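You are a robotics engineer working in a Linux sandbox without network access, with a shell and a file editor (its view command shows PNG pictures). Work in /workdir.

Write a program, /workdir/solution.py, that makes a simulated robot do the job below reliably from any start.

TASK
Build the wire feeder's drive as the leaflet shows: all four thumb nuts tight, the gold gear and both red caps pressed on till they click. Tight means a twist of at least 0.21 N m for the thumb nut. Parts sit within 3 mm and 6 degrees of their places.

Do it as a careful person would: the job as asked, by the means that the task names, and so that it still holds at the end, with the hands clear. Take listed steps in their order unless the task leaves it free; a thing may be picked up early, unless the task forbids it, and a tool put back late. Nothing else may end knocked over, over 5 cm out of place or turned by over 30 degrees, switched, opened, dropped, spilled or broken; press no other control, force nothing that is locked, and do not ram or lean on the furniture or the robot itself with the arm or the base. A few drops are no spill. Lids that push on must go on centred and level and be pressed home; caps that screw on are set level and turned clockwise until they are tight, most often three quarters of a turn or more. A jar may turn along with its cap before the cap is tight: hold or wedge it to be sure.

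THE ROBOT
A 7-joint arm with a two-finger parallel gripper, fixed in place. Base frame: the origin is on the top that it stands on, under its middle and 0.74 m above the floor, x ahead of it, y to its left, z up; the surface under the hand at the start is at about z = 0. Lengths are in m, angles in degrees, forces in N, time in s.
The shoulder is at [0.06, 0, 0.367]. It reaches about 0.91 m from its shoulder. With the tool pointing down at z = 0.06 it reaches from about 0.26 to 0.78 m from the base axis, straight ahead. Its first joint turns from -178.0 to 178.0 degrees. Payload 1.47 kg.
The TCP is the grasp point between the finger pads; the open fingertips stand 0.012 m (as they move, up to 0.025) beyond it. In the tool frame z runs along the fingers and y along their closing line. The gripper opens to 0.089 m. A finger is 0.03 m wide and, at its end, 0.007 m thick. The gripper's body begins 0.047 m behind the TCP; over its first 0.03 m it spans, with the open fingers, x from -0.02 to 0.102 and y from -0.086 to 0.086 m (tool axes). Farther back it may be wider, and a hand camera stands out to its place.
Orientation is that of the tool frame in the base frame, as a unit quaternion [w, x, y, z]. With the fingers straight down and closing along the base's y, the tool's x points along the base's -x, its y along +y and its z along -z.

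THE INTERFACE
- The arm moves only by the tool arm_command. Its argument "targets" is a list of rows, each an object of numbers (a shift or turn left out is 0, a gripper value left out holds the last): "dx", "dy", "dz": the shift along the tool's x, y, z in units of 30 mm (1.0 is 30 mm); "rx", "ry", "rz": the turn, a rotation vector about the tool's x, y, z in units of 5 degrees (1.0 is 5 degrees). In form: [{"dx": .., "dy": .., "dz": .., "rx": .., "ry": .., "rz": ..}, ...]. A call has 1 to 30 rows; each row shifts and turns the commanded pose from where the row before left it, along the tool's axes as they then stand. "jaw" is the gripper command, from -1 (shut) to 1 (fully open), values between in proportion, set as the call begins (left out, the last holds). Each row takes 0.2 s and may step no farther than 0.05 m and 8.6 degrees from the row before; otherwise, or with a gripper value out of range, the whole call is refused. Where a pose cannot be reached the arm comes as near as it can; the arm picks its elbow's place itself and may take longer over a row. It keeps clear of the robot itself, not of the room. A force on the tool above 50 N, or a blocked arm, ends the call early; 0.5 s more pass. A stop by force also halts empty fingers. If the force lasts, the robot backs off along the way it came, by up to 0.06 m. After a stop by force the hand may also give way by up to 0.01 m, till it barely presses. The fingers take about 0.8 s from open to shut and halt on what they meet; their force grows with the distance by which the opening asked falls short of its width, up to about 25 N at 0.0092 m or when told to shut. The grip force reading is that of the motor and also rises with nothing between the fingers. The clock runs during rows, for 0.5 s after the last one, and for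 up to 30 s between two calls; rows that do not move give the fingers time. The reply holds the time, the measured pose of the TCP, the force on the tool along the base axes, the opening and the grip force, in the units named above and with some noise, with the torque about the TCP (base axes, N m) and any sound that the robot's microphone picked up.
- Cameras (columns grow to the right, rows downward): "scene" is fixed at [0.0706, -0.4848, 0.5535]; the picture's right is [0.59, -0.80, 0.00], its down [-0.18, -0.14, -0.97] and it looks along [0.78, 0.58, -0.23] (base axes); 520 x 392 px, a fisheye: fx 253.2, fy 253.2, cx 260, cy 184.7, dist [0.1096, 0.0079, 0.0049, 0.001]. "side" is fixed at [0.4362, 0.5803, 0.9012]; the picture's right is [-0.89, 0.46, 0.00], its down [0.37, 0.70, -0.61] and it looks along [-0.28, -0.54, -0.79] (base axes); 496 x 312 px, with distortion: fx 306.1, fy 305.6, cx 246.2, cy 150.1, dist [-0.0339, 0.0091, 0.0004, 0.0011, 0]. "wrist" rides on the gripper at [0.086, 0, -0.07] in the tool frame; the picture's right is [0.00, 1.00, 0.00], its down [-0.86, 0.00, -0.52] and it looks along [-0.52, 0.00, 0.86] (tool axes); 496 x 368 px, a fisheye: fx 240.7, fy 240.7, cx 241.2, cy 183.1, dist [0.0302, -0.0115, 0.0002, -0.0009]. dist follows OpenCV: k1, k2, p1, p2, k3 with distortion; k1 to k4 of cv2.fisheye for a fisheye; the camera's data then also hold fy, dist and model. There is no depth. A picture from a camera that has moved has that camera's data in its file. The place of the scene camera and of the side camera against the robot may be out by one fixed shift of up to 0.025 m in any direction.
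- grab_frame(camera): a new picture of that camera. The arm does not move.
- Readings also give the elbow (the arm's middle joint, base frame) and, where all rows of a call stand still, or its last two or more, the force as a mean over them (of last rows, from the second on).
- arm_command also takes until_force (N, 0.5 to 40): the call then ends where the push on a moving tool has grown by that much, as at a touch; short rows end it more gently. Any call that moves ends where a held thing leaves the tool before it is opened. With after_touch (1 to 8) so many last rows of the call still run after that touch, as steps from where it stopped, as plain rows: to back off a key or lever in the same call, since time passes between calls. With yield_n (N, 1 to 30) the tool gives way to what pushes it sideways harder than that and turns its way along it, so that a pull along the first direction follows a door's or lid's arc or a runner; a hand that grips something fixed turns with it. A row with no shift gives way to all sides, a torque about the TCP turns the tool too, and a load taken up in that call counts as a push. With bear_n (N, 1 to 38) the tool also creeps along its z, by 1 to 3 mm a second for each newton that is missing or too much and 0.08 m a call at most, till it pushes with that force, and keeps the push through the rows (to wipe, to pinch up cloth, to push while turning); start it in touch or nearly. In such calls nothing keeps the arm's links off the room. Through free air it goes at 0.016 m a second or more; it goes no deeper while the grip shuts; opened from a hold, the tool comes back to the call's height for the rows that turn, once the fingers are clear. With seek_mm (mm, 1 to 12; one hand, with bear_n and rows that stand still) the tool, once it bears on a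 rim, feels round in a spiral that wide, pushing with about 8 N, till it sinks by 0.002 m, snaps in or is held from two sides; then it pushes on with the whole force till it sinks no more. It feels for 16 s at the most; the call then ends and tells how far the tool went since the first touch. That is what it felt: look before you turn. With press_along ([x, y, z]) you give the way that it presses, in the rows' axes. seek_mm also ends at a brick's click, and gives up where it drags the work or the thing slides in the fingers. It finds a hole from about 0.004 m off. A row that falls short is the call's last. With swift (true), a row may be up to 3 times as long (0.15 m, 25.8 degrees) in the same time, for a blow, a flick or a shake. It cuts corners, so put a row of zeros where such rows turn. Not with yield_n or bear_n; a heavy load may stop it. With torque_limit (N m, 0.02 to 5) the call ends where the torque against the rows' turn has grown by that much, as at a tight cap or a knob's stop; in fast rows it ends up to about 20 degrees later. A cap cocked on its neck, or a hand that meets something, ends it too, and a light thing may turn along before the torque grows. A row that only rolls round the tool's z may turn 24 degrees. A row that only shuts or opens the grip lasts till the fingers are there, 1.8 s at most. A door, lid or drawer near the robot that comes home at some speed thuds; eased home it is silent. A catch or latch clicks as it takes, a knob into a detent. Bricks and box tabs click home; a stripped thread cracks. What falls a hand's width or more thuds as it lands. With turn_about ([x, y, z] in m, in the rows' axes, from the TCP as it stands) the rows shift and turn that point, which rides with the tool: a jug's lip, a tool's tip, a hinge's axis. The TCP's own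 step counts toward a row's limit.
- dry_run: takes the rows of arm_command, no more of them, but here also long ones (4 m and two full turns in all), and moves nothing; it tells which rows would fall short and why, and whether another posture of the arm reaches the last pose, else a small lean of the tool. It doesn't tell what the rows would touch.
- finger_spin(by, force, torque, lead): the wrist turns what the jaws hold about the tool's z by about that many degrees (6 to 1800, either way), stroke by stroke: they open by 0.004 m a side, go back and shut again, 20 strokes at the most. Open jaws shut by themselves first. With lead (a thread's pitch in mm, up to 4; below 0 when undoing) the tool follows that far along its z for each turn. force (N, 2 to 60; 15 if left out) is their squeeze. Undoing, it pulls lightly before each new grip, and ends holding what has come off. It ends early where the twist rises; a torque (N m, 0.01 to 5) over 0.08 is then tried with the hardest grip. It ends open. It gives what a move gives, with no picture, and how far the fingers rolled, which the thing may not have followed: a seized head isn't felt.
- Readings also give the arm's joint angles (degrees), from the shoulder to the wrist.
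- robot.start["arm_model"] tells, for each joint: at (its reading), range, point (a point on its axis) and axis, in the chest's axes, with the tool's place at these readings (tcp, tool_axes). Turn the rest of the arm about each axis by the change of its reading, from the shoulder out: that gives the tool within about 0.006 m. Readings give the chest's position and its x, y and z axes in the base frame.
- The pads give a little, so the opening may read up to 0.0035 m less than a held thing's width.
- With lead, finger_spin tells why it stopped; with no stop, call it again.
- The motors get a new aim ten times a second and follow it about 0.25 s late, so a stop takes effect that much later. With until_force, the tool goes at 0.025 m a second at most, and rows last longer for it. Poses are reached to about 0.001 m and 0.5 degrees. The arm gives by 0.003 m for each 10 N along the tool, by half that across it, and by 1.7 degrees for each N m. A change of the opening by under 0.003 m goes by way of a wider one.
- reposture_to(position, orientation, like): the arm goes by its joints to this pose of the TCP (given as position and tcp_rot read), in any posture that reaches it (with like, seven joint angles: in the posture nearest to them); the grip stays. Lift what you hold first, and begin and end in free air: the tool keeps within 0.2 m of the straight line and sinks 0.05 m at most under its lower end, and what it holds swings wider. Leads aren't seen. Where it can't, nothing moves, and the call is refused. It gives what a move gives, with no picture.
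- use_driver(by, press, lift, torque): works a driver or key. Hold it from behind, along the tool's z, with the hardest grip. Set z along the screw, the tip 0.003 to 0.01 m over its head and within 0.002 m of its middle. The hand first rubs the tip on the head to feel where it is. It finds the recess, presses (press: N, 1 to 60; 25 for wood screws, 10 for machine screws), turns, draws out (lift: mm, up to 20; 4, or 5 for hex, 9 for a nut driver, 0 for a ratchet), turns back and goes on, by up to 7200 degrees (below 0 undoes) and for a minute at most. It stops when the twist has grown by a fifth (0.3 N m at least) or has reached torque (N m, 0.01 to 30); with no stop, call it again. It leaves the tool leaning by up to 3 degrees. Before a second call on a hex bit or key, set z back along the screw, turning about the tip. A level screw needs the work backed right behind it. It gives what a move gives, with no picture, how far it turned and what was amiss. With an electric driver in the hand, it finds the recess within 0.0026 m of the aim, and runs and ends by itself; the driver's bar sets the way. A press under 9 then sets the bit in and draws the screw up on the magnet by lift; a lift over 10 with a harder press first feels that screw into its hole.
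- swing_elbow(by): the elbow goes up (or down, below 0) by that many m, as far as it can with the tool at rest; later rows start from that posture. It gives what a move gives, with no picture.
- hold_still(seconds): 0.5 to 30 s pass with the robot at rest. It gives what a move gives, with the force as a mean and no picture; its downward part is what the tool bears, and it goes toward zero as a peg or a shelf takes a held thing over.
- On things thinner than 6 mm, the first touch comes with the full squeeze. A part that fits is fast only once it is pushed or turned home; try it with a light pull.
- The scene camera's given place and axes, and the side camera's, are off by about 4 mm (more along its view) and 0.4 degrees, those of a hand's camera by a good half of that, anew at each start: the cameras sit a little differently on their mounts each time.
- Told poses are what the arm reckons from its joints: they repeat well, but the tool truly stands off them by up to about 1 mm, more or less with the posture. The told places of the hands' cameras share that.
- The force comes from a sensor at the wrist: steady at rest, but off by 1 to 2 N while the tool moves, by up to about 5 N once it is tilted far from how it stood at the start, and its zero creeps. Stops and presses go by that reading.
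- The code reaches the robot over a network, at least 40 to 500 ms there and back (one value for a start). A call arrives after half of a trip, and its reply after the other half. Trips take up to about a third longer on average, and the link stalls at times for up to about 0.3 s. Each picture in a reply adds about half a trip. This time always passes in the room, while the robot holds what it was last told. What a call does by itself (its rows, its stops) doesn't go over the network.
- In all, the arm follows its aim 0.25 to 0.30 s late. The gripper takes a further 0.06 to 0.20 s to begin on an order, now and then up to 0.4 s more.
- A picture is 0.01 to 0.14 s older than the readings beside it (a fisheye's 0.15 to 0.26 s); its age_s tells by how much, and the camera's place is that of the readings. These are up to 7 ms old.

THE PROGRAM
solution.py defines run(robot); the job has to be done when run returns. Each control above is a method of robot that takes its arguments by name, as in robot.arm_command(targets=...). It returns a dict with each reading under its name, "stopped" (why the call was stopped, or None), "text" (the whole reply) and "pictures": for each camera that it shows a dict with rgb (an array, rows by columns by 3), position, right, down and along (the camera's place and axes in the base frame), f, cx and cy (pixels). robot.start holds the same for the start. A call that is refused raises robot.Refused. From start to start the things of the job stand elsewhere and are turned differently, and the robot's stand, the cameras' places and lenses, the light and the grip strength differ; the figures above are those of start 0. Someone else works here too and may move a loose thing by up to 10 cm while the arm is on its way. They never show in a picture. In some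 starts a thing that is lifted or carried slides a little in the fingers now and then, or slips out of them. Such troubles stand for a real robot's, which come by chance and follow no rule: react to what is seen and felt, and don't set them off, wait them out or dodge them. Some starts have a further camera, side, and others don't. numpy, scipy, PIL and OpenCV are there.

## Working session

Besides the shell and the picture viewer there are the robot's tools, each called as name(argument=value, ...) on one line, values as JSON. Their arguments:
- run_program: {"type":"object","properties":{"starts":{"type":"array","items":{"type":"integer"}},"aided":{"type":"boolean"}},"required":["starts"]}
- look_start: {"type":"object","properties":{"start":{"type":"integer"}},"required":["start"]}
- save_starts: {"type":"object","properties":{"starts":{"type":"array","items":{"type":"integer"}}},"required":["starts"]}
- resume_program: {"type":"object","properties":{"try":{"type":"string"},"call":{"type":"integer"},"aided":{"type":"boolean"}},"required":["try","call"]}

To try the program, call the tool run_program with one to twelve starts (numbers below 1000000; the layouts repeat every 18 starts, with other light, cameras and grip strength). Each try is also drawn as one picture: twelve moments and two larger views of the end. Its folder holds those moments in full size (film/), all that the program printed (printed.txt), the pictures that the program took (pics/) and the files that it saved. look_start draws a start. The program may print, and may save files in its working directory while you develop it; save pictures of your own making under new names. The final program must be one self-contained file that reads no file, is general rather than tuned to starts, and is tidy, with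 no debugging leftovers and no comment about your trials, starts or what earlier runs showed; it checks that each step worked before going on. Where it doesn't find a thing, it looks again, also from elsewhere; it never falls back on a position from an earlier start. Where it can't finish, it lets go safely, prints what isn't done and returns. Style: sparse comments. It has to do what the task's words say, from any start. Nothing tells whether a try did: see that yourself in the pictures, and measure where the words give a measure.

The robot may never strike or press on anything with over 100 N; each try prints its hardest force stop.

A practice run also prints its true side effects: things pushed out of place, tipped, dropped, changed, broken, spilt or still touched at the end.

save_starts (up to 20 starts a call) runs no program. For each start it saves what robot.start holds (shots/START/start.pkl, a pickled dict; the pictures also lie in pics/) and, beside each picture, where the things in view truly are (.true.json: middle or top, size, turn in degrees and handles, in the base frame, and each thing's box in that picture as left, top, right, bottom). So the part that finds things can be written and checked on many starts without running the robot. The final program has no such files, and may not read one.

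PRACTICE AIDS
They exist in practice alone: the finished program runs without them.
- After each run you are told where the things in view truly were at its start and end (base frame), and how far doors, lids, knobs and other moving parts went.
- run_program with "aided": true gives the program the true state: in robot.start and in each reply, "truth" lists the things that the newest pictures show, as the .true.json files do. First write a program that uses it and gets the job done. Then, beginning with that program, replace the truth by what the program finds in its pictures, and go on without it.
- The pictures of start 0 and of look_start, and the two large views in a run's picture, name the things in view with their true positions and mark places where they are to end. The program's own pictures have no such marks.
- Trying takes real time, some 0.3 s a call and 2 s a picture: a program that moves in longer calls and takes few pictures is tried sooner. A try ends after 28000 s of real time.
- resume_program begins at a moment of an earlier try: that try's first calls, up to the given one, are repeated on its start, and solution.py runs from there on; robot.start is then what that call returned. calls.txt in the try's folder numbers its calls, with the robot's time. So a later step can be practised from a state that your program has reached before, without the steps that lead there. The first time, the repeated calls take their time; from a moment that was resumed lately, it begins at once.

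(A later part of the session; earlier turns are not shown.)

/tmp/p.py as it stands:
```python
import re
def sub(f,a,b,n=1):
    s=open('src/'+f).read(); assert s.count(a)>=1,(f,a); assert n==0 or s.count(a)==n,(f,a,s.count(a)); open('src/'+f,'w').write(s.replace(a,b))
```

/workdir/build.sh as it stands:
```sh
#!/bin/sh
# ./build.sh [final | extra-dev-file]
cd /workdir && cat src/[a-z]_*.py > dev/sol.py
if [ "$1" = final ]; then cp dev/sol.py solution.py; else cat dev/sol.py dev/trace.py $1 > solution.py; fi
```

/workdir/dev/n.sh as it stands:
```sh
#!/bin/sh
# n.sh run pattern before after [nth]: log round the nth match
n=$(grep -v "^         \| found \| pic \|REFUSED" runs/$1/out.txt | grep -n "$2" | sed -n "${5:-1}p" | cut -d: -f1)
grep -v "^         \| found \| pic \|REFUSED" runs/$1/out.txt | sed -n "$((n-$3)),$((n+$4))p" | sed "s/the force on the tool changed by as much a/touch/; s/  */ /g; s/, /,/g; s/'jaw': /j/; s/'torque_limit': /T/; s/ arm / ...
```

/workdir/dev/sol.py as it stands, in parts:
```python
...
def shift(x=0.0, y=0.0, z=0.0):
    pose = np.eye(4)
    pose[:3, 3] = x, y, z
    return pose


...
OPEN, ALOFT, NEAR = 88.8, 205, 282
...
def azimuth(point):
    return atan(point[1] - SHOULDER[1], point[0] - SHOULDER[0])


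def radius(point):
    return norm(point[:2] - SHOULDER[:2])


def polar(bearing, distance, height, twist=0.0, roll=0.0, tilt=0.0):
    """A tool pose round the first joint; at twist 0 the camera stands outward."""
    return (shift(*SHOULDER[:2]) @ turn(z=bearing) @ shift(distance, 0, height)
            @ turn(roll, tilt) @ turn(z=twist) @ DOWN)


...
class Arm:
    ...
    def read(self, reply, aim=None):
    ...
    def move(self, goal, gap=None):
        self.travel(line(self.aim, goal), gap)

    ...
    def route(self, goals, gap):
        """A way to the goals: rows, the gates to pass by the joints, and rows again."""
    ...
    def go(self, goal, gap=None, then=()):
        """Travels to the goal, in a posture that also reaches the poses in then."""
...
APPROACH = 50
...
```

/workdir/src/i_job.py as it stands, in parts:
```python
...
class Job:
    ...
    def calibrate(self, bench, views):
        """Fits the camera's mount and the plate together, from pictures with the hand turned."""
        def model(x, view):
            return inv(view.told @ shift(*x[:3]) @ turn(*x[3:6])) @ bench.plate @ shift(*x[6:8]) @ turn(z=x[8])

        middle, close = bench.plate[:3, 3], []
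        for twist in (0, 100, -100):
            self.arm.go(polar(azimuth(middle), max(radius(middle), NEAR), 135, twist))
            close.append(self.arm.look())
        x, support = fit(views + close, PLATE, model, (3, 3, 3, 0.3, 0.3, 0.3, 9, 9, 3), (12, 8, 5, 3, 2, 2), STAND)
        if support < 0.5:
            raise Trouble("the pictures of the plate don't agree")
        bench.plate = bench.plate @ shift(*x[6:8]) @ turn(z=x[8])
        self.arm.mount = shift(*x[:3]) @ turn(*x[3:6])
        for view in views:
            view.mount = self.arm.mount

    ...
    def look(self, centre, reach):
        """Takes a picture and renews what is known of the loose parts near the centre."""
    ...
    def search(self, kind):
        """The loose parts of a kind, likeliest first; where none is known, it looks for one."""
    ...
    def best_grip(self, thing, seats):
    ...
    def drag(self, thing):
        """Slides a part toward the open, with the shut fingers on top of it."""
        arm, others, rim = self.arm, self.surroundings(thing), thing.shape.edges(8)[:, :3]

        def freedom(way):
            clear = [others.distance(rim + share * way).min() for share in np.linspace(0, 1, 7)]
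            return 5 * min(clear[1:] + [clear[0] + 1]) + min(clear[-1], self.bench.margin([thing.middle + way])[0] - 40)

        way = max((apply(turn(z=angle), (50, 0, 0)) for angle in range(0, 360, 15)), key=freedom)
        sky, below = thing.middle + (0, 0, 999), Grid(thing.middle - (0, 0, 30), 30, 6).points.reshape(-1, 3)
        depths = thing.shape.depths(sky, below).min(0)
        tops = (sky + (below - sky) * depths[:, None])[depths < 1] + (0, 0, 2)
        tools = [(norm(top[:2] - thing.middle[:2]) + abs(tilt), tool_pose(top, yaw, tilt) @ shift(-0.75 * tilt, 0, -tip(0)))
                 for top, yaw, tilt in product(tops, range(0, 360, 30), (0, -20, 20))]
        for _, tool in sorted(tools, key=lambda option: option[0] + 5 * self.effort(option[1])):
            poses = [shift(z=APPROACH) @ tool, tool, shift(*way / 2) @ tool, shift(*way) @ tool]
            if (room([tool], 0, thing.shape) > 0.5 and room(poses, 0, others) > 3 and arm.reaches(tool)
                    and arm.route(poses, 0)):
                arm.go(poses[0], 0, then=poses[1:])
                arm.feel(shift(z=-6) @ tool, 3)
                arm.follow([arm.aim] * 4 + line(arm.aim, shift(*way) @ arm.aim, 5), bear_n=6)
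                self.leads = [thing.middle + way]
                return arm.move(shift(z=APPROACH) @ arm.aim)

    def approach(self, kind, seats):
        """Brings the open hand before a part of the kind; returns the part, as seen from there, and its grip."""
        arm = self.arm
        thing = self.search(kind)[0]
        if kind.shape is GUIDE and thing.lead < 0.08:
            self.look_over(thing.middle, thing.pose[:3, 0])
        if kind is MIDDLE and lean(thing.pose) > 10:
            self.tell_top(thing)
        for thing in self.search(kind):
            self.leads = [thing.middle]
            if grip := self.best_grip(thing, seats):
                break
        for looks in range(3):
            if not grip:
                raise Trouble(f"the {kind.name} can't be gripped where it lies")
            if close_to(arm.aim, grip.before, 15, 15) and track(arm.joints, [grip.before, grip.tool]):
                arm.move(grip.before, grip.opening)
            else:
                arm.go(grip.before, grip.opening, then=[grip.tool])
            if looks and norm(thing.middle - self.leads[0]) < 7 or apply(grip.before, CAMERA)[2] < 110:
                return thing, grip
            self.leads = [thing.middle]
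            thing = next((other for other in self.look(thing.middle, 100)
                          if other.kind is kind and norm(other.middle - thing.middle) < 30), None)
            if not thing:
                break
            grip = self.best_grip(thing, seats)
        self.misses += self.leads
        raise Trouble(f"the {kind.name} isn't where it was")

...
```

```bash
cd /workdir && grep -B1 -A1 "bear_n" runs/027_start17/out.txt | sed 's/  */ /g; s/, /,/g' | cut -c1-210
```

```text
 86.1 #47 arm 6 rz-0 {'until_force': 3} [361.1 166.4 36.2] F [0.1,0.3,0.5] Tz 0.01 gap 0.0/14.7 [1,25,18,149,-48,10,35] row 6: the force on the tool changed by as much a 
 89.6 #48 arm 14 rz0 {'bear_n': 6} [374.4 214.8 36.1] F [-0.2,-2.4,6.6] Tz 0.01 gap 0.0/15.6 [5,29,21,142,-44,14,37] 
 90.8 #49 arm 2 rz0 [373.6 214.7 84.3] F [0.0,0.2,-0.5] Tz 0.04 gap 0.0/14.5 [-5,20,34,146,-31,20,27] 
--
 103.8 #57 arm 6 rz0 {'until_force': 3} [426.9 300.4 40.2] F [0.0,0.4,0.1] Tz 0.02 gap 0.0/16.7 [8,39,28,123,-42,27,39] row 6: the force on the tool changed by as much a 
 107.6 #58 arm 15 rz0 {'bear_n': 6} [403.2 343.6 40. ] F [-0.4,-0.9,6.4] Tz 0.05 gap 0.0/15.8 [14,40,28,121,-41,28,44] 
 108.9 #59 arm 2 rz0 [402.1 342.8 87.3] F [0.1,0.2,-0.3] Tz 0.03 gap 0.0/17.5 [10,34,34,123,-35,33,40] 
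--
 123.5 #67 arm 6 rz0 {'until_force': 3} [431. 9.5 41.2] F [-0.2,0.5,0.5] Tz 0.03 gap 0.0/16.2 [-22,26,17,145,-36,13,-31] row 6: the force on the tool changed by as much a 
 127.3 #68 arm 15 rz0 {'bear_n': 6} [396.7 -24.7 41.3] F [1.2,1.9,6.0] Tz 0.01 gap 0.0/15.4 [-26,22,14,152,-40,8,-34] 
 128.5 #69 arm 2 rz0 [394. -25.3 89. ] F [-0.3,0.4,-0.2] Tz 0.02 gap 0.0/18.1 [-40,11,31,156,-22,16,-48] 
--
 143.3 #77 arm 6 rz-0 {'until_force': 3} [ 412.6 -294.6 39.2] F [0.1,0.5,0.3] Tz 0.03 gap 0.0/15.6 [-59,34,16,128,-26,21,9] row 6: the force on the tool changed by as much a 
 146.3 #78 arm 15 rz0 {'bear_n': 6} [ 425.1 -318.2 39.2] F [-0.4,0.6,0.4] Tz 0.02 gap 0.0/16.3 [-60,37,16,122,-25,24,7] row 12: the force on the tool passed its limit at 
 147.7 #79 arm 2 rz0 [ 425.3 -317.8 88.9] F [0.0,0.4,-0.3] Tz 0.01 gap 0.0/16.8 [-62,29,20,124,-20,30,4] 
--
 165.6 #87 arm 6 rz-0 {'until_force': 3} [117.6 472.5 48.1] F [-0.3,0.5,-0.1] Tz 0.02 gap 0.0/17.6 [37,46,44,121,-56,37,32] row 6: the force on the tool changed by as much a 
 169.2 #88 arm 14 rz0 {'bear_n': 6} [158.7 449.2 48.2] F [-0.8,1.4,5.6] Tz -0.01 gap 0.0/15.8 [31,43,43,125,-57,34,27] 
 170.5 #89 arm 2 rz0 [159.7 447.6 94.2] F [-0.3,0.6,-0.4] Tz 0.03 gap 0.0/16.8 [26,37,50,127,-49,38,22] 
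```

```bash
cd /workdir && cat > /tmp/e.py <<'E'
exec(open('/tmp/p.py').read())
sub('i_job.py','''arm.aim, 5), bear_n=6)
                self.leads = [thing.middle + way]
                return arm.move(shift(z=APPROACH) @ arm.aim)
''','''arm.aim, 3), bear_n=4)
                self.leads, self.fallen = [thing.middle + way], self.fallen | {thing.kind}
                arm.move(shift(z=APPROACH) @ arm.aim)
                return
''')
sub('i_job.py','''        for thing in self.search(kind):
            self.leads = [thing.middle]
            if grip := self.best_grip(thing, seats):
                break
        for looks in range(3):
            if not grip:
''','''        things = self.search(kind)
        thing, grip = next(((thing, grip) for thing in things if (grip := self.best_grip(thing, seats))),
                           (things[0], None))
        self.leads = [thing.middle]
        for looks in range(3):
            if not grip:
                self.drag(self.search(kind)[0])
''')
sub('i_job.py','''        for twist in (0, 100, -100):
            self.arm.go(polar(azimuth(middle), max(radius(middle), NEAR), 135, twist))
            close.append(self.arm.look())
''','''        for twist in (0, 100, -100):
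            pose = polar(azimuth(middle), max(radius(middle), NEAR), 135, twist)
            if self.arm.route([pose], OPEN):
                self.arm.go(pose)
                close.append(self.arm.look())
''')
E
python3 /tmp/e.py; ./build.sh
```

```text
(no output)
```

run_program(starts=[90,93,94,97,98,99,104,105,107,95,96,102], aided=true)

```text
start 90: the program ran to its end; ended at 927 s after 454 calls; force stops 0; side effects: none; picture: runs/028_start90/film.png
truly, at the start (base frame, m): inlet guide middle [0.357, -0.084, 0.02], turned -138.0 degrees; middle guide middle [0.067, 0.405, 0.02], turned -7.0 degrees; outlet guide middle [0.272, -0.227, 0.02], turned -57.0 degrees; roll gear middle [0.316, 0.267, 0.014], turned 176.0 degrees; grooved roll middle [0.326, 0.182, 0.006], turned 101.0 degrees; pressure arm middle [0.397, 0.245, 0.019], turned -121.0 degrees; pressure roll middle [0.386, 0.099, 0.006], turned 180.0 degrees; roll gear middle [0.298, -0.155, 0.014], turned 121.0 degrees; grooved roll middle [0.116, -0.352, 0.006], turned 38.0 degrees; pressure arm middle [0.173, 0.183, 0.019], turned -142.0 degrees; pressure roll middle [0.28, -0.326, 0.006], turned 127.0 degrees; drive gear middle [0.23, 0.327, 0.012], turned 43.0 degrees; roll cap middle [0.246, 0.405, 0.008], turned -13.0 degrees; thumb nut middle [0.334, 0.353, 0.009], turned 176.0 degrees; thumb nut middle [0.056, 0.298, 0.009], turned 131.0 degrees; roll cap middle [0.172, -0.365, 0.008], turned -9.0 degrees
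truly, at the end (base frame, m): inlet guide middle [0.258, 0.087, 0.058], turned -90.0 degrees; middle guide middle [0.258, 0.015, 0.058], turned 90.0 degrees; outlet guide middle [0.258, -0.057, 0.058], turned -91.0 degrees; roll gear middle [0.238, 0.049, 0.06], turned 149.0 degrees; grooved roll middle [0.238, 0.048, 0.068], turned 90.0 degrees; pressure arm middle [0.289, 0.075, 0.065], turned -112.0 degrees; pressure roll middle [0.278, 0.049, 0.068], turned -140.0 degrees; roll gear middle [0.238, -0.019, 0.06], turned 139.0 degrees; grooved roll middle [0.239, -0.019, 0.068], turned 108.0 degrees; pressure arm middle [0.288, -0.045, 0.065], turned 112.0 degrees; pressure roll middle [0.278, -0.019, 0.068], turned -133.0 degrees; drive gear middle [0.217, 0.015, 0.058], turned -7.0 degrees; roll cap middle [0.278, -0.019, 0.082], turned -83.0 degrees; thumb nut middle [0.238, -0.019, 0.083], turned -149.0 degrees; thumb nut middle [0.298, 0.099, 0.07], turned 116.0 degrees; roll cap middle [0.278, 0.049, 0.082], turned 71.0 degrees
The drive is built.
max err 1.1
sim 927 s, real 1015 s, 454 calls

start 93: the program ran to its end; ended at 67 s after 42 calls; force stops 0; side effects: none; picture: runs/028_start93/film.png
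truly, at the start (base frame, m): inlet guide middle [0.349, 0.18, 0.02], turned 171.0 degrees; middle guide middle [0.394, 0.078, 0.02], turned 140.0 degrees; outlet guide middle [0.45, -0.01, 0.02], turned -50.0 degrees; roll gear middle [0.315, 0.232, 0.014], turned 22.0 degrees; grooved roll middle [0.374, 0.348, 0.006], turned 123.0 degrees; pressure arm middle [0.469, 0.162, 0.019], turned 139.0 degrees; pressure roll middle [0.465, 0.411, 0.006], turned 170.0 degrees; roll gear middle [0.209, -0.296, 0.014], turned 151.0 degrees; grooved roll middle [0.076, -0.3, 0.006], turned 144.0 degrees; pressure arm middle [-0.005, -0.203, 0.019], turned 34.0 degrees; pressure roll middle [0.169, -0.196, 0.006], turned 48.0 degrees; drive gear middle [0.506, 0.067, 0.012], turned -4.0 degrees; roll cap middle [0.431, -0.046, 0.008], turned 140.0 degrees; thumb nut middle [0.487, 0.332, 0.009], turned 28.0 degrees; thumb nut middle [0.545, 0.233, 0.009], turned 99.0 degrees; roll cap middle [0.353, -0.085, 0.008], turned -73.0 degrees
truly, at the end (base frame, m): inlet guide middle [0.349, 0.18, 0.02], turned 171.0 degrees; middle guide middle [0.394, 0.078, 0.02], turned 140.0 degrees; outlet guide middle [0.45, -0.01, 0.02], turned -50.0 degrees; roll gear middle [0.315, 0.232, 0.014], turned 22.0 degrees; grooved roll middle [0.374, 0.348, 0.006], turned 123.0 degrees; pressure arm middle [0.469, 0.162, 0.019], turned 139.0 degrees; pressure roll middle [0.465, 0.411, 0.006], turned 170.0 degrees; roll gear middle [0.209, -0.296, 0.014], turned 151.0 degrees; grooved roll middle [0.076, -0.3, 0.006], turned 144.0 degrees; pressure arm middle [-0.005, -0.203, 0.019], turned 34.0 degrees; pressure roll middle [0.169, -0.196, 0.006], turned 48.0 degrees; drive gear middle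 [0.506, 0.067, 0.012], turned -4.0 degrees; roll cap middle [0.431, -0.046, 0.008], turned 140.0 degrees; thumb nut middle [0.487, 0.332, 0.009], turned 28.0 degrees; thumb nut middle [0.545, 0.233, 0.009], turned 99.0 degrees; roll cap middle [0.353, -0.085, 0.008], turned -73.0 degrees
Trying again: the outlet guide's place is out of reach.
Trying again: the outlet guide's place is out of reach.
Trying again: the outlet guide's place is out of reach.
Trying again: the outlet guide's place is out of reach.
Trying again: the outlet guide's place is out of reach.
Trying again: the outlet guide's place is out of reach.
Trying again: the outlet guide's place is out of reach.
Trying again: the outlet guide's place is out of reach.
Trying again: the outlet guide's place is out of reach.
Trying again: the outlet guide's place is out of reach.
Not home: outlet guide, middle guide, inlet guide, drive gear, roll gear, roll gear, pressure arm, pressure arm, grooved roll, grooved roll, thumb nut, thumb nut, thumb nut, thumb nut, pressure roll, pressure roll, red cap, red cap.
sim 67 s, real 73 s, 42 calls

start 94: the program ran to its end; ended at 1066 s after 490 calls; force stops 0; side effects: none; picture: runs/028_start94/film.png
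truly, at the start (base frame, m): inlet guide middle [0.212, 0.253, 0.02], turned -104.0 degrees; middle guide middle [0.259, 0.582, 0.02], turned 152.0 degrees; outlet guide middle [0.284, -0.141, 0.02], turned -102.0 degrees; roll gear middle [0.367, 0.182, 0.014], turned 109.0 degrees; grooved roll middle [0.155, 0.465, 0.006], turned -9.0 degrees; pressure arm middle [0.135, 0.316, 0.019], turned -115.0 degrees; pressure roll middle [0.395, 0.253, 0.006], turned -101.0 degrees; roll gear middle [0.429, -0.01, 0.014], turned -133.0 degrees; grooved roll middle [0.166, -0.202, 0.006], turned -135.0 degrees; pressure arm middle [0.401, -0.101, 0.019], turned -157.0 degrees; pressure roll middle [0.408, -0.321, 0.006], turned 119.0 degrees; drive gear middle [0.083, 0.503, 0.012], turned -123.0 degrees; roll cap middle [0.34, 0.397, 0.008], turned -12.0 degrees; thumb nut middle [0.312, 0.454, 0.009], turned -132.0 degrees; thumb nut middle [0.403, 0.345, 0.009], turned -23.0 degrees; roll cap middle [0.088, -0.276, 0.008], turned 5.0 degrees
truly, at the end (base frame, m): inlet guide middle [0.258, 0.187, 0.058], turned -90.0 degrees; middle guide middle [0.258, 0.115, 0.058], turned -88.0 degrees; outlet guide middle [0.258, 0.043, 0.058], turned -90.0 degrees; roll gear middle [0.238, 0.149, 0.06], turned 120.0 degrees; grooved roll middle [0.239, 0.081, 0.068], turned -16.0 degrees; pressure arm middle [0.288, 0.175, 0.065], turned -112.0 degrees; pressure roll middle [0.395, 0.253, 0.006], turned -101.0 degrees; roll gear middle [0.238, 0.081, 0.06], turned -112.0 degrees; grooved roll middle [0.238, 0.15, 0.068], turned -55.0 degrees; pressure arm middle [0.289, 0.055, 0.065], turned 112.0 degrees; pressure roll middle [0.408, -0.321, 0.006], turned 119.0 degrees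; drive gear middle [0.217, 0.115, 0.058], turned 146.0 degrees; roll cap middle [0.34, 0.397, 0.008], turned -12.0 degrees; thumb nut middle [0.3, 0.32, 0.009], turned -139.0 degrees; thumb nut middle [0.238, 0.081, 0.083], turned 92.0 degrees; roll cap middle [0.088, -0.276, 0.008], turned 5.0 degrees
Trying again: the thumb nut slipped out of the fingers.
Trying again: the thumb nut slid in the fingers.
Trying again: the thumb nut came off its stud.
Trying again: the thumb nut didn't go home.
Trying again: the thumb nut didn't go home.
Trying again: the thumb nut didn't go home.
Trying again: the thumb nut didn't go home.
Trying again: the thumb nut didn't go home.
Trying again: the thumb nut didn't go home.
Not home: thumb nut, thumb nut, pressure roll, pressure roll, red cap, red cap.
max err 0.8
sim 1066 s, real 1276 s, 490 calls

start 97: the program ran to its end; ended at 927 s after 503 calls; force stops 0; side effects: none; picture: runs/028_start97/film.png
truly, at the start (base frame, m): inlet guide middle [0.325, 0.399, 0.02], turned -41.0 degrees; middle guide middle [0.449, 0.284, 0.02], turned 10.0 degrees; outlet guide middle [0.297, -0.176, 0.02], turned -82.0 degrees; roll gear middle [0.179, 0.258, 0.014], turned 82.0 degrees; grooved roll middle [0.303, 0.519, 0.006], turned -92.0 degrees; pressure arm middle [0.416, 0.048, 0.019], turned -6.0 degrees; pressure roll middle [0.299, 0.329, 0.006], turned 153.0 degrees; roll gear middle [0.518, -0.28, 0.014], turned -74.0 degrees; grooved roll middle [0.38, -0.34, 0.006], turned -94.0 degrees; pressure arm middle [0.397, 0.13, 0.019], turned 116.0 degrees; pressure roll middle [0.314, -0.05, 0.006], turned 71.0 degrees; drive gear middle [0.31, 0.26, 0.012], turned -90.0 degrees; roll cap middle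 [0.071, 0.405, 0.008], turned 41.0 degrees; thumb nut middle [0.231, 0.475, 0.009], turned 177.0 degrees; thumb nut middle [0.161, 0.359, 0.009], turned 143.0 degrees; roll cap middle [0.365, -0.288, 0.008], turned -27.0 degrees
truly, at the end (base frame, m): inlet guide middle [0.258, 0.187, 0.058], turned -90.0 degrees; middle guide middle [0.258, 0.115, 0.058], turned 90.0 degrees; outlet guide middle [0.258, 0.043, 0.058], turned -90.0 degrees; roll gear middle [0.238, 0.149, 0.06], turned 92.0 degrees; grooved roll middle [0.303, 0.519, 0.006], turned -92.0 degrees; pressure arm middle [0.289, 0.175, 0.065], turned -112.0 degrees; pressure roll middle [0.299, 0.329, 0.006], turned 153.0 degrees; roll gear middle [0.238, 0.081, 0.06], turned -64.0 degrees; grooved roll middle [0.38, -0.34, 0.006], turned -94.0 degrees; pressure arm middle [0.397, 0.13, 0.019], turned 116.0 degrees; pressure roll middle [0.314, -0.05, 0.006], turned 71.0 degrees; drive gear middle [0.217, 0.115, 0.058], turned -100.0 degrees; roll cap middle [0.071, 0.405, 0.008], turned 41.0 degrees; thumb nut middle [0.231, 0.475, 0.009], turned 177.0 degrees; thumb nut middle [0.161, 0.359, 0.009], turned 143.0 degrees; roll cap middle [0.365, -0.288, 0.008], turned -27.0 degrees
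Trying again: the pressure arm isn't where it was.
Trying again: the pressure arm isn't where it was.
Trying again: the pressure arm isn't where it was.
Trying again: the pressure arm isn't where it was.
Trying again: the pressure arm isn't where it was.
Trying again: the pressure arm isn't where it was.
Trying again: the pressure arm isn't where it was.
Trying again: the pressure arm isn't where it was.
Trying again: the pressure arm isn't where it was.
Trying again: the pressure arm isn't where it was.
Trying again: the pressure arm isn't where it was.
Not home: pressure arm, grooved roll, grooved roll, thumb nut, thumb nut, thumb nut, thumb nut, pressure roll, pressure roll, red cap, red cap.
max err 1.4
sim 926 s, real 906 s, 503 calls

start 98: the program ran to its end; ended at 962 s after 475 calls; force stops 0; side effects: none; picture: runs/028_start98/film.png
truly, at the start (base frame, m): inlet guide middle [0.487, -0.083, 0.02], turned -38.0 degrees; middle guide middle [0.404, -0.083, 0.02], turned -25.0 degrees; outlet guide middle [0.01, -0.427, 0.02], turned -143.0 degrees; roll gear middle [0.514, 0.179, 0.014], turned 134.0 degrees; grooved roll middle [0.416, 0.235, 0.006], turned 15.0 degrees; pressure arm middle [0.398, 0.019, 0.019], turned 82.0 degrees; pressure roll middle [0.386, 0.123, 0.006], turned 33.0 degrees; roll gear middle [0.155, -0.254, 0.014], turned -163.0 degrees; grooved roll middle [0.158, -0.49, 0.006], turned -171.0 degrees; pressure arm middle [0.16, -0.173, 0.019], turned -51.0 degrees; pressure roll middle [0.289, -0.222, 0.006], turned 10.0 degrees; drive gear middle [0.418, -0.16, 0.012], turned 165.0 degrees; roll cap middle [0.195, 0.164, 0.008], turned 97.0 degrees; thumb nut middle [0.474, 0.115, 0.009],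 turned -85.0 degrees; thumb nut middle [0.533, 0.08, 0.009], turned -2.0 degrees; roll cap middle [0.272, -0.339, 0.008], turned 160.0 degrees
truly, at the end (base frame, m): inlet guide middle [0.315, -0.051, 0.058], turned -135.0 degrees; middle guide middle [0.263, -0.101, 0.058], turned -136.0 degrees; outlet guide middle [0.213, -0.152, 0.058], turned -135.0 degrees; roll gear middle [0.225, -0.111, 0.06], turned 117.0 degrees; grooved roll middle [0.274, -0.063, 0.068], turned -52.0 degrees; pressure arm middle [0.328, -0.08, 0.065], turned -157.0 degrees; pressure roll middle [0.254, -0.14, 0.068], turned 6.0 degrees; roll gear middle [0.274, -0.063, 0.06], turned -110.0 degrees; grooved roll middle [0.225, -0.111, 0.068], turned -109.0 degrees; pressure arm middle [0.243, -0.165, 0.065], turned 67.0 degrees; pressure roll middle [0.302, -0.092, 0.068], turned 30.0 degrees; drive gear middle [0.234, -0.072, 0.058], turned -163.0 degrees; roll cap middle [0.254, -0.14, 0.082], turned 11.0 degrees; thumb nut middle [0.226, -0.111, 0.09], turned -26.0 degrees; thumb nut middle [0.233, -0.189, 0.07], turned -15.0 degrees; roll cap middle [0.302, -0.091, 0.082], turned -155.0 degrees
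Trying again: the drive gear slid in the fingers.
Trying again: the pressure arm slipped out of the fingers.
Not home: thumb nut.
OFF thumb nut [-0.5  1.4  7.5] 0 0
max err 7.6
sim 962 s, real 1056 s, 475 calls

start 99: the program ran to its end; ended at 1212 s after 866 calls; force stops 0; side effects: none; picture: runs/028_start99/film.png
truly, at the start (base frame, m): inlet guide middle [0.37, 0.004, 0.02], turned -50.0 degrees; middle guide middle [0.334, -0.029, 0.02], turned -117.0 degrees; outlet guide middle [0.104, -0.587, 0.02], turned 145.0 degrees; roll gear middle [0.442, -0.079, 0.014], turned -68.0 degrees; grooved roll middle [0.563, 0.18, 0.006], turned 41.0 degrees; pressure arm middle [0.262, 0.144, 0.019], turned -16.0 degrees; pressure roll middle [0.376, -0.236, 0.006], turned -145.0 degrees; roll gear middle [0.016, -0.429, 0.014], turned -50.0 degrees; grooved roll middle [0.079, -0.284, 0.006], turned 50.0 degrees; pressure arm middle [0.103, -0.371, 0.019], turned 43.0 degrees; pressure roll middle [0.322, -0.285, 0.006], turned -146.0 degrees; drive gear middle [0.503, 0.085, 0.012], turned 124.0 degrees; roll cap middle [0.358, -0.168, 0.008], turned 97.0 degrees; thumb nut middle [0.558, 0.059, 0.009], turned -46.0 degrees; thumb nut middle [0.387, 0.066, 0.009], turned -73.0 degrees; roll cap middle [-0.128, -0.492, 0.008], turned -122.0 degrees
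truly, at the end (base frame, m): inlet guide middle [0.37, 0.004, 0.02], turned -50.0 degrees; middle guide middle [0.226, -0.135, 0.06], turned -135.0 degrees; outlet guide middle [0.177, -0.187, 0.058], turned -135.0 degrees; roll gear middle [0.442, -0.079, 0.014], turned -68.0 degrees; grooved roll middle [0.563, 0.18, 0.006], turned 41.0 degrees; pressure arm middle [0.262, 0.144, 0.019], turned -16.0 degrees; pressure roll middle [0.376, -0.236, 0.006], turned -145.0 degrees; roll gear middle [0.016, -0.429, 0.014], turned -50.0 degrees; grooved roll middle [0.079, -0.284, 0.006], turned 50.0 degrees; pressure arm middle [0.103, -0.371, 0.019], turned 43.0 degrees; pressure roll middle [0.322, -0.285, 0.006], turned -146.0 degrees; drive gear middle [0.503, 0.085, 0.012], turned 124.0 degrees; roll cap middle [0.358, -0.168, 0.008], turned 97.0 degrees; thumb nut middle [0.558, 0.059, 0.009], turned -46.0 degrees; thumb nut middle [0.387, 0.066, 0.009], turned -73.0 degrees; roll cap middle [-0.128, -0.492, 0.008], turned -122.0 degrees
Trying again: the middle guide slipped out of the fingers.
Trying again: no middle guide was found.
Trying again: no middle guide was found.
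Trying again: no middle guide was found.
Trying again: no middle guide was found.
Trying again: no middle guide was found.
Trying again: no middle guide was found.
Trying again: no middle guide was found.
Trying again: no middle guide was found.
Trying again: no middle guide was found.
Not home: middle guide, inlet guide, drive gear, roll gear, roll gear, pressure arm, pressure arm, grooved roll, grooved roll, thumb nut, thumb nut, thumb nut, thumb nut, pressure roll, pressure roll, red cap, red cap.
max err 1.3
sim 1212 s, real 1180 s, 866 calls

start 104: the program ran to its end; ended at 1115 s after 596 calls; force stops 0; side effects: none; picture: runs/028_start104/film.png
truly, at the start (base frame, m): inlet guide middle [0.429, 0.0, 0.02], turned 103.0 degrees; middle guide middle [0.503, 0.024, 0.02], turned -20.0 degrees; outlet guide middle [0.205, -0.282, 0.02], turned 88.0 degrees; roll gear middle [0.381, 0.044, 0.014], turned -137.0 degrees; grooved roll middle [0.496, 0.133, 0.006], turned -153.0 degrees; pressure arm middle [0.534, 0.233, 0.019], turned 125.0 degrees; pressure roll middle [0.188, 0.143, 0.006], turned -54.0 degrees; roll gear middle [0.079, -0.358, 0.014], turned -130.0 degrees; grooved roll middle [0.257, -0.464, 0.006], turned 138.0 degrees; pressure arm middle [0.398, -0.113, 0.019], turned 105.0 degrees; pressure roll middle [-0.011, -0.291, 0.006], turned 144.0 degrees; drive gear middle [0.338, -0.301, 0.012], turned -133.0 degrees; roll cap middle [0.393, -0.241, 0.008], turned 22.0 degrees; thumb nut middle [0.472, -0.094, 0.009], turned -76.0 degrees; thumb nut middle [0.472, 0.067, 0.009], turned -54.0 degrees; roll cap middle [0.036, -0.452, 0.008], turned -21.0 degrees
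truly, at the end (base frame, m): inlet guide middle [0.315, -0.051, 0.058], turned -135.0 degrees; middle guide middle [0.264, -0.101, 0.058], turned 45.0 degrees; outlet guide middle [0.213, -0.152, 0.058], turned -135.0 degrees; roll gear middle [0.273, -0.063, 0.06], turned -163.0 degrees; grooved roll middle [0.273, -0.063, 0.068], turned -108.0 degrees; pressure arm middle [0.243, -0.165, 0.065], turned 67.0 degrees; pressure roll middle [0.254, -0.139, 0.068], turned -61.0 degrees; roll gear middle [0.226, -0.111, 0.06], turned -75.0 degrees; grooved roll middle [0.226, -0.111, 0.068], turned 160.0 degrees; pressure arm middle [0.328, -0.081, 0.065], turned -157.0 degrees; pressure roll middle [0.302, -0.091, 0.068], turned -120.0 degrees; drive gear middle [0.234, -0.072, 0.058], turned -127.0 degrees; roll cap middle [0.302, -0.092, 0.082], turned 57.0 degrees; thumb nut middle [0.274, -0.063, 0.083], turned 16.0 degrees; thumb nut middle [0.351, -0.07, 0.07], turned 126.0 degrees; roll cap middle [0.254, -0.14, 0.082], turned 34.0 degrees
Trying again: the thumb nut didn't go home.
Trying again: the thumb nut didn't go home.
Trying again: the thumb nut didn't go home.
Trying again: the thumb nut didn't go home.
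Trying again: the thumb nut didn't go home.
Trying again: the thumb nut slid in the fingers.
Not home: thumb nut.
max err 1.7
sim 1115 s, real 1182 s, 596 calls

start 105: the program ran to its end; ended at 1142 s after 488 calls; force stops 0; side effects: none; picture: runs/028_start105/film.png
truly, at the start (base frame, m): inlet guide middle [0.105, 0.338, 0.02], turned -89.0 degrees; middle guide middle [0.184, 0.107, 0.02], turned 39.0 degrees; outlet guide middle [0.478, 0.363, 0.02], turned -39.0 degrees; roll gear middle [0.057, 0.273, 0.014], turned -149.0 degrees; grooved roll middle [0.358, 0.105, 0.006], turned -127.0 degrees; pressure arm middle [0.161, 0.215, 0.019], turned 119.0 degrees; pressure roll middle [0.286, 0.421, 0.006], turned -87.0 degrees; roll gear middle [0.409, 0.43, 0.014], turned 35.0 degrees; grooved roll middle [0.69, 0.241, 0.006], turned 21.0 degrees; pressure arm middle [0.715, 0.414, 0.019], turned -44.0 degrees; pressure roll middle [0.645, 0.316, 0.006], turned 120.0 degrees; drive gear middle [0.211, 0.314, 0.012], turned 92.0 degrees; roll cap middle [0.234, 0.365, 0.008], turned -124.0 degrees; thumb nut middle [0.263, 0.14, 0.009], turned -173.0 degrees; thumb nut middle [0.232, 0.242, 0.009], turned 27.0 degrees; roll cap middle [0.635, 0.374, 0.008], turned 100.0 degrees
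truly, at the end (base frame, m): inlet guide middle [0.313, 0.258, 0.058], turned 0.0 degrees; middle guide middle [0.385, 0.258, 0.058], turned 180.0 degrees; outlet guide middle [0.457, 0.258, 0.058], turned -1.0 degrees; roll gear middle [0.419, 0.238, 0.06], turned 161.0 degrees; grooved roll middle [0.351, 0.239, 0.068], turned -87.0 degrees; pressure arm middle [0.325, 0.288, 0.065], turned -22.0 degrees; pressure roll middle [0.351, 0.278, 0.068], turned -8.0 degrees; roll gear middle [0.351, 0.238, 0.06], turned 34.0 degrees; grooved roll middle [0.419, 0.238, 0.068], turned 121.0 degrees; pressure arm middle [0.445, 0.288, 0.065], turned -158.0 degrees; pressure roll middle [0.419, 0.278, 0.068], turned 180.0 degrees; drive gear middle [0.385, 0.216, 0.058], turned 62.0 degrees; roll cap middle [0.419, 0.278, 0.082], turned 68.0 degrees; thumb nut middle [0.419, 0.238, 0.083], turned -108.0 degrees; thumb nut middle [0.351, 0.238, 0.083], turned -169.0 degrees; roll cap middle [0.351, 0.278, 0.082], turned 108.0 degrees
Trying again: the pressure arm slipped out of the fingers.
Trying again: the red cap slipped out of the fingers.
Trying again: the fingers didn't get the red cap.
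The drive is built.
max err 1.9
sim 1142 s, real 1146 s, 488 calls

start 107: the program ran to its end; ended at 863 s after 431 calls; force stops 0; side effects: none; picture: runs/028_start107/film.png
truly, at the start (base frame, m): inlet guide middle [0.449, 0.186, 0.02], turned -86.0 degrees; middle guide middle [0.441, 0.139, 0.02], turned -61.0 degrees; outlet guide middle [0.405, 0.089, 0.02], turned -97.0 degrees; roll gear middle [0.086, 0.374, 0.014], turned 103.0 degrees; grooved roll middle [0.127, 0.265, 0.006], turned 128.0 degrees; pressure arm middle [0.427, 0.301, 0.019], turned -135.0 degrees; pressure roll middle [0.362, 0.168, 0.006], turned -1.0 degrees; roll gear middle [0.231, -0.13, 0.014], turned -113.0 degrees; grooved roll middle [0.302, -0.344, 0.006], turned 4.0 degrees; pressure arm middle [0.284, -0.25, 0.019], turned 25.0 degrees; pressure roll middle [0.43, -0.201, 0.006], turned 156.0 degrees; drive gear middle [0.117, 0.474, 0.012], turned 87.0 degrees; roll cap middle [0.26, 0.3, 0.008], turned -137.0 degrees; thumb nut middle [0.25, 0.491, 0.009], turned -18.0 degrees; thumb nut middle [0.105, 0.53, 0.009], turned 58.0 degrees; roll cap middle [0.413, -0.295, 0.008], turned -36.0 degrees
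truly, at the end (base frame, m): inlet guide middle [0.258, 0.187, 0.058], turned -90.0 degrees; middle guide middle [0.258, 0.115, 0.058], turned -90.0 degrees; outlet guide middle [0.258, 0.043, 0.058], turned -90.0 degrees; roll gear middle [0.238, 0.081, 0.06], turned 72.0 degrees; grooved roll middle [0.237, 0.149, 0.068], turned 72.0 degrees; pressure arm middle [0.288, 0.175, 0.065], turned -112.0 degrees; pressure roll middle [0.278, 0.081, 0.068], turned 10.0 degrees; roll gear middle [0.238, 0.149, 0.06], turned -31.0 degrees; grooved roll middle [0.237, 0.081, 0.068], turned 130.0 degrees; pressure arm middle [0.288, 0.055, 0.065], turned 112.0 degrees; pressure roll middle [0.278, 0.149, 0.068], turned -104.0 degrees; drive gear middle [0.217, 0.115, 0.058], turned 87.0 degrees; roll cap middle [0.278, 0.15, 0.082], turned -167.0 degrees; thumb nut middle [0.298, 0.199, 0.07], turned 81.0 degrees; thumb nut middle [0.298, 0.031, 0.07], turned 17.0 degrees; roll cap middle [0.278, 0.081, 0.082], turned 24.0 degrees
Trying again: the pressure roll can't be gripped where it lies.
The drive is built.
max err 1.5
sim 863 s, real 941 s, 431 calls

start 95: the program ran to its end; ended at 899 s after 417 calls; force stops 0; side effects: none; picture: runs/028_start95/film.png
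truly, at the start (base frame, m): inlet guide middle [-0.013, 0.65, 0.02], turned 115.0 degrees; middle guide middle [0.363, 0.505, 0.02], turned -160.0 degrees; outlet guide middle [0.364, 0.31, 0.02], turned 59.0 degrees; roll gear middle [0.093, 0.458, 0.014], turned 91.0 degrees; grooved roll middle [0.205, 0.668, 0.006], turned 66.0 degrees; pressure arm middle [0.403, 0.674, 0.019], turned -1.0 degrees; pressure roll middle [0.201, 0.741, 0.006], turned -97.0 degrees; roll gear middle [0.203, 0.094, 0.014], turned 46.0 degrees; grooved roll middle [0.243, -0.029, 0.006], turned 57.0 degrees; pressure arm middle [0.237, 0.252, 0.019], turned -122.0 degrees; pressure roll middle [0.34, 0.189, 0.006], turned -84.0 degrees; drive gear middle [0.422, 0.322, 0.012], turned 48.0 degrees; roll cap middle [0.177, 0.562, 0.008], turned -8.0 degrees; thumb nut middle [0.368, 0.559, 0.009], turned -85.0 degrees; thumb nut middle [0.315, 0.755, 0.009], turned 32.0 degrees; roll cap middle [0.475, 0.137, 0.008], turned -113.0 degrees
truly, at the end (base frame, m): inlet guide middle [0.258, 0.487, 0.058], turned -90.0 degrees; middle guide middle [0.258, 0.415, 0.058], turned -90.0 degrees; outlet guide middle [0.258, 0.343, 0.058], turned -90.0 degrees; roll gear middle [0.238, 0.449, 0.06], turned 71.0 degrees; grooved roll middle [0.238, 0.45, 0.068], turned 136.0 degrees; pressure arm middle [0.289, 0.355, 0.065], turned 111.0 degrees; pressure roll middle [0.278, 0.381, 0.068], turned -167.0 degrees; roll gear middle [0.238, 0.381, 0.06], turned 108.0 degrees; grooved roll middle [0.238, 0.382, 0.068], turned 57.0 degrees; pressure arm middle [0.288, 0.475, 0.065], turned -112.0 degrees; pressure roll middle [0.278, 0.449, 0.068], turned -74.0 degrees; drive gear middle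 [0.217, 0.415, 0.058], turned 79.0 degrees; roll cap middle [0.278, 0.449, 0.082], turned -18.0 degrees; thumb nut middle [0.238, 0.449, 0.083], turned 94.0 degrees; thumb nut middle [0.298, 0.499, 0.07], turned -174.0 degrees; roll cap middle [0.279, 0.381, 0.082], turned -43.0 degrees
The drive is built.
max err 1.9
sim 898 s, real 1007 s, 417 calls

start 96: the program ran to its end; ended at 880 s after 408 calls; force stops 0; side effects: none; picture: runs/028_start96/film.png
truly, at the start (base frame, m): inlet guide middle [0.564, 0.089, 0.02], turned -48.0 degrees; middle guide middle [0.695, 0.291, 0.02], turned 140.0 degrees; outlet guide middle [0.149, -0.255, 0.02], turned 19.0 degrees; roll gear middle [0.508, 0.282, 0.014], turned -165.0 degrees; grooved roll middle [0.661, 0.349, 0.006], turned 107.0 degrees; pressure arm middle [0.732, 0.415, 0.019], turned -25.0 degrees; pressure roll middle [0.674, 0.143, 0.006], turned -21.0 degrees; roll gear middle [0.443, -0.017, 0.014], turned 2.0 degrees; grooved roll middle [0.553, 0.026, 0.006], turned 9.0 degrees; pressure arm middle [0.208, -0.074, 0.019], turned 16.0 degrees; pressure roll middle [0.347, -0.219, 0.006], turned -18.0 degrees; drive gear middle [0.575, 0.521, 0.012], turned -125.0 degrees; roll cap middle [0.358, 0.304, 0.008], turned 104.0 degrees; thumb nut middle [0.543, 0.232, 0.009], turned 146.0 degrees; thumb nut middle [0.614, 0.213, 0.009], turned -132.0 degrees; roll cap middle [0.224, -0.164, 0.008], turned -140.0 degrees
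truly, at the end (base frame, m): inlet guide middle [0.456, 0.162, 0.058], turned -135.0 degrees; middle guide middle [0.405, 0.111, 0.058], turned 45.0 degrees; outlet guide middle [0.354, 0.06, 0.058], turned -136.0 degrees; roll gear middle [0.367, 0.101, 0.06], turned -179.0 degrees; grooved roll middle [0.368, 0.101, 0.068], turned 62.0 degrees; pressure arm middle [0.469, 0.132, 0.065], turned -156.0 degrees; pressure roll middle [0.443, 0.121, 0.068], turned -76.0 degrees; roll gear middle [0.415, 0.149, 0.06], turned 28.0 degrees; grooved roll middle [0.415, 0.149, 0.068], turned 103.0 degrees; pressure arm middle [0.385, 0.047, 0.065], turned 67.0 degrees; pressure roll middle [0.396, 0.073, 0.068], turned -24.0 degrees; drive gear middle [0.376, 0.14, 0.058], turned -158.0 degrees; roll cap middle [0.443, 0.121, 0.082], turned 78.0 degrees; thumb nut middle [0.415, 0.149, 0.083], turned -66.0 degrees; thumb nut middle [0.493, 0.142, 0.07], turned 36.0 degrees; roll cap middle [0.396, 0.073, 0.082], turned -35.0 degrees
The drive is built.
max err 1.1
sim 880 s, real 957 s, 408 calls

start 102: the program ran to its end; ended at 864 s after 378 calls; force stops 0; side effects: none; picture: runs/028_start102/film.png
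truly, at the start (base frame, m): inlet guide middle [0.081, 0.75, 0.02], turned -108.0 degrees; middle guide middle [0.352, 0.399, 0.02], turned 5.0 degrees; outlet guide middle [0.269, 0.057, 0.02], turned 143.0 degrees; roll gear middle [0.161, 0.498, 0.014], turned -94.0 degrees; grooved roll middle [0.116, 0.427, 0.006], turned 54.0 degrees; pressure arm middle [0.406, 0.506, 0.019], turned 4.0 degrees; pressure roll middle [0.167, 0.651, 0.006], turned 133.0 degrees; roll gear middle [0.379, -0.045, 0.014], turned -21.0 degrees; grooved roll middle [0.224, -0.13, 0.006], turned 158.0 degrees; pressure arm middle [0.446, 0.256, 0.019], turned -97.0 degrees; pressure roll middle [0.463, 0.039, 0.006], turned -121.0 degrees; drive gear middle [0.291, 0.171, 0.012], turned 169.0 degrees; roll cap middle [0.249, 0.637, 0.008], turned -9.0 degrees; thumb nut middle [0.306, 0.462, 0.009], turned -84.0 degrees; thumb nut middle [0.267, 0.56, 0.009], turned -81.0 degrees; roll cap middle [0.453, -0.076, 0.008], turned 74.0 degrees
truly, at the end (base frame, m): inlet guide middle [0.258, 0.387, 0.058], turned -89.0 degrees; middle guide middle [0.258, 0.315, 0.058], turned 90.0 degrees; outlet guide middle [0.258, 0.243, 0.058], turned -91.0 degrees; roll gear middle [0.238, 0.349, 0.06], turned -114.0 degrees; grooved roll middle [0.237, 0.349, 0.068], turned 124.0 degrees; pressure arm middle [0.289, 0.255, 0.065], turned 112.0 degrees; pressure roll middle [0.279, 0.281, 0.068], turned 53.0 degrees; roll gear middle [0.238, 0.281, 0.06], turned 24.0 degrees; grooved roll middle [0.238, 0.281, 0.068], turned -154.0 degrees; pressure arm middle [0.289, 0.375, 0.065], turned -112.0 degrees; pressure roll middle [0.278, 0.349, 0.068], turned -102.0 degrees; drive gear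 middle [0.216, 0.315, 0.058], turned 148.0 degrees; roll cap middle [0.278, 0.349, 0.082], turned -8.0 degrees; thumb nut middle [0.238, 0.349, 0.083], turned 113.0 degrees; thumb nut middle [0.298, 0.399, 0.07], turned 83.0 degrees; roll cap middle [0.278, 0.281, 0.082], turned 123.0 degrees
The drive is built.
max err 2.0
sim 864 s, real 942 s, 378 calls
```

```bash
cd /workdir && dev/n.sh 028_start98 "step 11" -6 22 | cut -c1-140; echo; dev/n.sh 028_start94 "came off" 13 1 | cut -c1-140
```

```text
 720.2 #353 1 rz0 {j-0.08} [299.9 322.8 78.9] F [-0.9,-0.1,0.0] Tz -0.02 gap 40.9/0.1 [100,27,-42,140,44,26,-28] 
 723.0 #354 6 rz-0 {'until_force': 5} [300.1 322.8 28. ] F [-0.7,-0.2,0.0] Tz -0.01 gap 40.9/0.1 [91,35,-30,136,54,21,-36] 
 724.4 #355 1 rz0 {j-1.0} [300.1 322.8 28.1] F [-1.1,-0.3,0.0] Tz -0.02 gap 28.1/27.7 [91,35,-30,136,54,21,-36] 
 726.9 #356 8 rz10 [297.6 199.2 118.1] F [-0.8,-0.3,-0.2] Tz -0.03 gap 28.1/27.7 [142,7,-98,161,20,21,-14] 
 728.1 load [0.7 0.2]
 728.1 goal [298.8 199.5 91. ] plate shift [0.5,0.2,0.75]
 731.6 #359 11 rz-160 {j-1.0} [298.5 199.9 118.3] F [-0.7,-0.4,-0.3] Tz -0.03 gap 28.1/27.8 [155,3,-112,161,9,20,-166] 
 733.5 #360 4 rz-0 {'until_force': 5} [299.2 199.9 103.6] F [-0.8,-0.4,-0.3] Tz -0.01 gap 27.5/27.8 [153,-6,-118,161,-18,17,-147] row 4: tou
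 733.5 touch at 12.6
 743.6 #361 3 rz0 {'bear_n': 8,'seek_mm': 3} [294.1 197.4 86.8] F [-5.5,-1.3,19.4] Tz -0.03 gap 27.5/27.3 [169,-10,-137,161,-49,13,-122] 
 745.5 #362 17 rz300 {T0.12,j-1.0} [294.4 198.3 87.1] F [-3.6,0.8,6.8] Tz -0.04 gap 27.5/28.3 [166,-10,-134,160,-50,14,-117] row 6: the torq
 748.1 #363 7 rz-50 {j-0.21} [293.9 197.9 95.2] F [-1.3,-0.2,-0.2] Tz -0.01 gap 34.8/0.1 [141,-17,-110,159,-62,22,-160] 
 750.5 #364 19 rz350 {T0.1,j-0.48} [293.9 199.4 97.5] F [-1.4,-0.5,3.1] Tz -0.03 gap 23.5/2.3 [141,-16,-109,159,-59,22,-152] row 6: the torq
 750.5 TROUBLE the thumb nut came off its stud
 750.5 ===== step 12 thumb nut 0.1s [([40.0,311.0,90.0,0.0],-10.0)]dev/n.sh: line 4: n--6: arithmetic syntax error in expression (error token is "6")
```

```bash
cd /workdir && dev/n.sh 028_start104 "didn't go home" 9 0 | cut -c1-150; echo;  grep "touch at\|TROUBLE\|step 1[0-4]\|seek" runs/028_start104/out.txt | awk '$1>450' | sed 's/  */ /g; s/, /,/g' | cut -c1-120 | head -34
```

```text
 469.1 #261 1 rz0 {j-1.0} [ 247.8 -329.6 27.9] F [0.0,0.2,-0.2] Tz 0.03 gap 27.7/27.5 [-94,53,48,120,113,-40,-80] 
 471.7 #262 10 rz-25 [ 226.3 -111.9 130. ] F [0.1,0.3,-0.3] Tz 0.0 gap 27.7/28.2 [-113,21,94,158,136,-31,-84] 
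 472.8 load [0.3 0.1]
 472.8 goal [ 228.5 -111.6 101.9] plate shift [2.03,-0.1,-0.07]
 475.4 #265 9 rz-110 {j-1.0} [ 226.8 -111.9 129.5] F [0.3,0.2,-0.6] Tz 0.0 gap 27.7/28.3 [-112,32,96,161,122,-38,-175] SHORT
 476.1 #266 4 rz-4 {'until_force': 5} [ 226.7 -111.9 129.5] F [0.3,0.2,-0.3] Tz 0.01 gap 27.7/27.6 [-112,31,96,161,123,-38,-175] SHORT
 476.1 touch at 27.6
 478.4 #267 3 rz0 {'bear_n': 8,'seek_mm': 3} [ 227.1 -111.7 120.4] F [0.5,0.3,-0.5] Tz 0.01 gap 27.7/28.1 [-109,29,92,161,122,-35,-174] row 3: the arm
 480.1 #268 3 rz0 {'until_force': 15} [ 227.2 -111.3 148.5] F [0.0,0.3,-0.5] Tz 0.01 gap 27.7/28.0 [-117,37,103,160,124,-45,-175] 
 480.1 TROUBLE the thumb nut didn't go home

 459.1 ===== step 11 thumb nut 0.1s [([-34.0,201.0,102.0,-41.0],-10.0)]
 476.1 touch at 27.6
 478.4 #267 arm 3 rz0 {'bear_n': 8,'seek_mm': 3} [ 227.1 -111.7 120.4] F [0.5,0.3,-0.5] Tz 0.01 gap 27.7/28.1 [-109,29,9
 480.1 TROUBLE the thumb nut didn't go home
 487.8 ===== step 11 thumb nut 0.1s [([-34.0,201.0,102.0,-41.0],-10.0)]
 510.1 touch at 28.3
 513.0 #289 arm 3 rz0 {'bear_n': 8,'seek_mm': 3} [ 227.1 -111.4 118.1] F [0.1,0.4,-0.5] Tz 0.0 gap 28.4/28.1 [-108,28,92
 514.7 TROUBLE the thumb nut didn't go home
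 522.4 ===== step 11 thumb nut 0.1s [([-34.0,201.0,102.0,-41.0],-10.0)]
 544.8 touch at 27.5
 547.2 #311 arm 3 rz0 {'bear_n': 8,'seek_mm': 3} [ 226.6 -111.7 119.8] F [0.2,0.3,-0.5] Tz 0.0 gap 28.4/28.0 [-109,29,92
 548.9 TROUBLE the thumb nut didn't go home
 557.0 ===== step 11 thumb nut 0.1s [([-34.0,201.0,102.0,-41.0],-10.0)]
 578.8 touch at 27.6
 581.5 #333 arm 3 rz0 {'bear_n': 8,'seek_mm': 3} [ 226.2 -112. 118.9] F [0.3,0.0,-0.7] Tz 0.0 gap 28.1/28.1 [-108,28,91,
 583.2 TROUBLE the thumb nut didn't go home
 590.8 ===== step 11 thumb nut 0.1s [([-34.0,201.0,102.0,-41.0],-10.0)]
 613.0 touch at 28.4
 615.3 #355 arm 3 rz0 {'bear_n': 8,'seek_mm': 3} [ 227. -112.7 120.7] F [0.4,0.1,-0.6] Tz -0.01 gap 28.4/27.4 [-109,30,9
 617.0 TROUBLE the thumb nut didn't go home
 624.6 ===== step 11 thumb nut 0.1s [([-34.0,201.0,102.0,-41.0],-10.0)]
 643.9 TROUBLE the thumb nut slid in the fingers
 651.0 ===== step 11 thumb nut 0.1s [([-34.0,201.0,102.0,-41.0],-10.0)]
 670.3 touch at 28.6
 675.2 #393 arm 3 rz0 {'bear_n': 8,'seek_mm': 3} [ 228.3 -110.7 109.5] F [3.4,3.3,-5.2] Tz 0.04 gap 28.4/28.0 [-104,26,8
 807.6 ===== step 12 thumb nut 0.0s [([-14.0,301.0,90.0,-41.0],-10.0)]
 833.8 touch at 12.3
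 836.8 #475 arm 3 rz0 {'bear_n': 8,'seek_mm': 3} [351.8 -69.5 97.3] F [-0.1,1.0,-0.1] Tz 0.02 gap 27.7/28.5 [3,3,-16,163
 910.5 ===== step 13 thumb nut 0.0s [([-47.0,257.0,90.0,3.0],-10.0)]
 938.3 touch at 13.3
 941.5 #510 arm 3 rz0 {'bear_n': 8,'seek_mm': 3} [ 235. -188.9 96.5] F [-0.1,0.5,0.2] Tz 0.0 gap 28.1/27.7 [-114,64,82,1
1010.6 ===== step 14 pressure roll 0.1s [([-21.0,265.0,88.0,-24.0],-9.8),([-21.0,265.0,88.0,156.0],-8.4)]
1028.3 ===== step 14 pressure roll 0.1s [([-21.0,265.0,88.0,-24.0],-9.8),([-21.0,265.0,88.0,156.0],-8.4)]
1050.9 touch at 1.0
```

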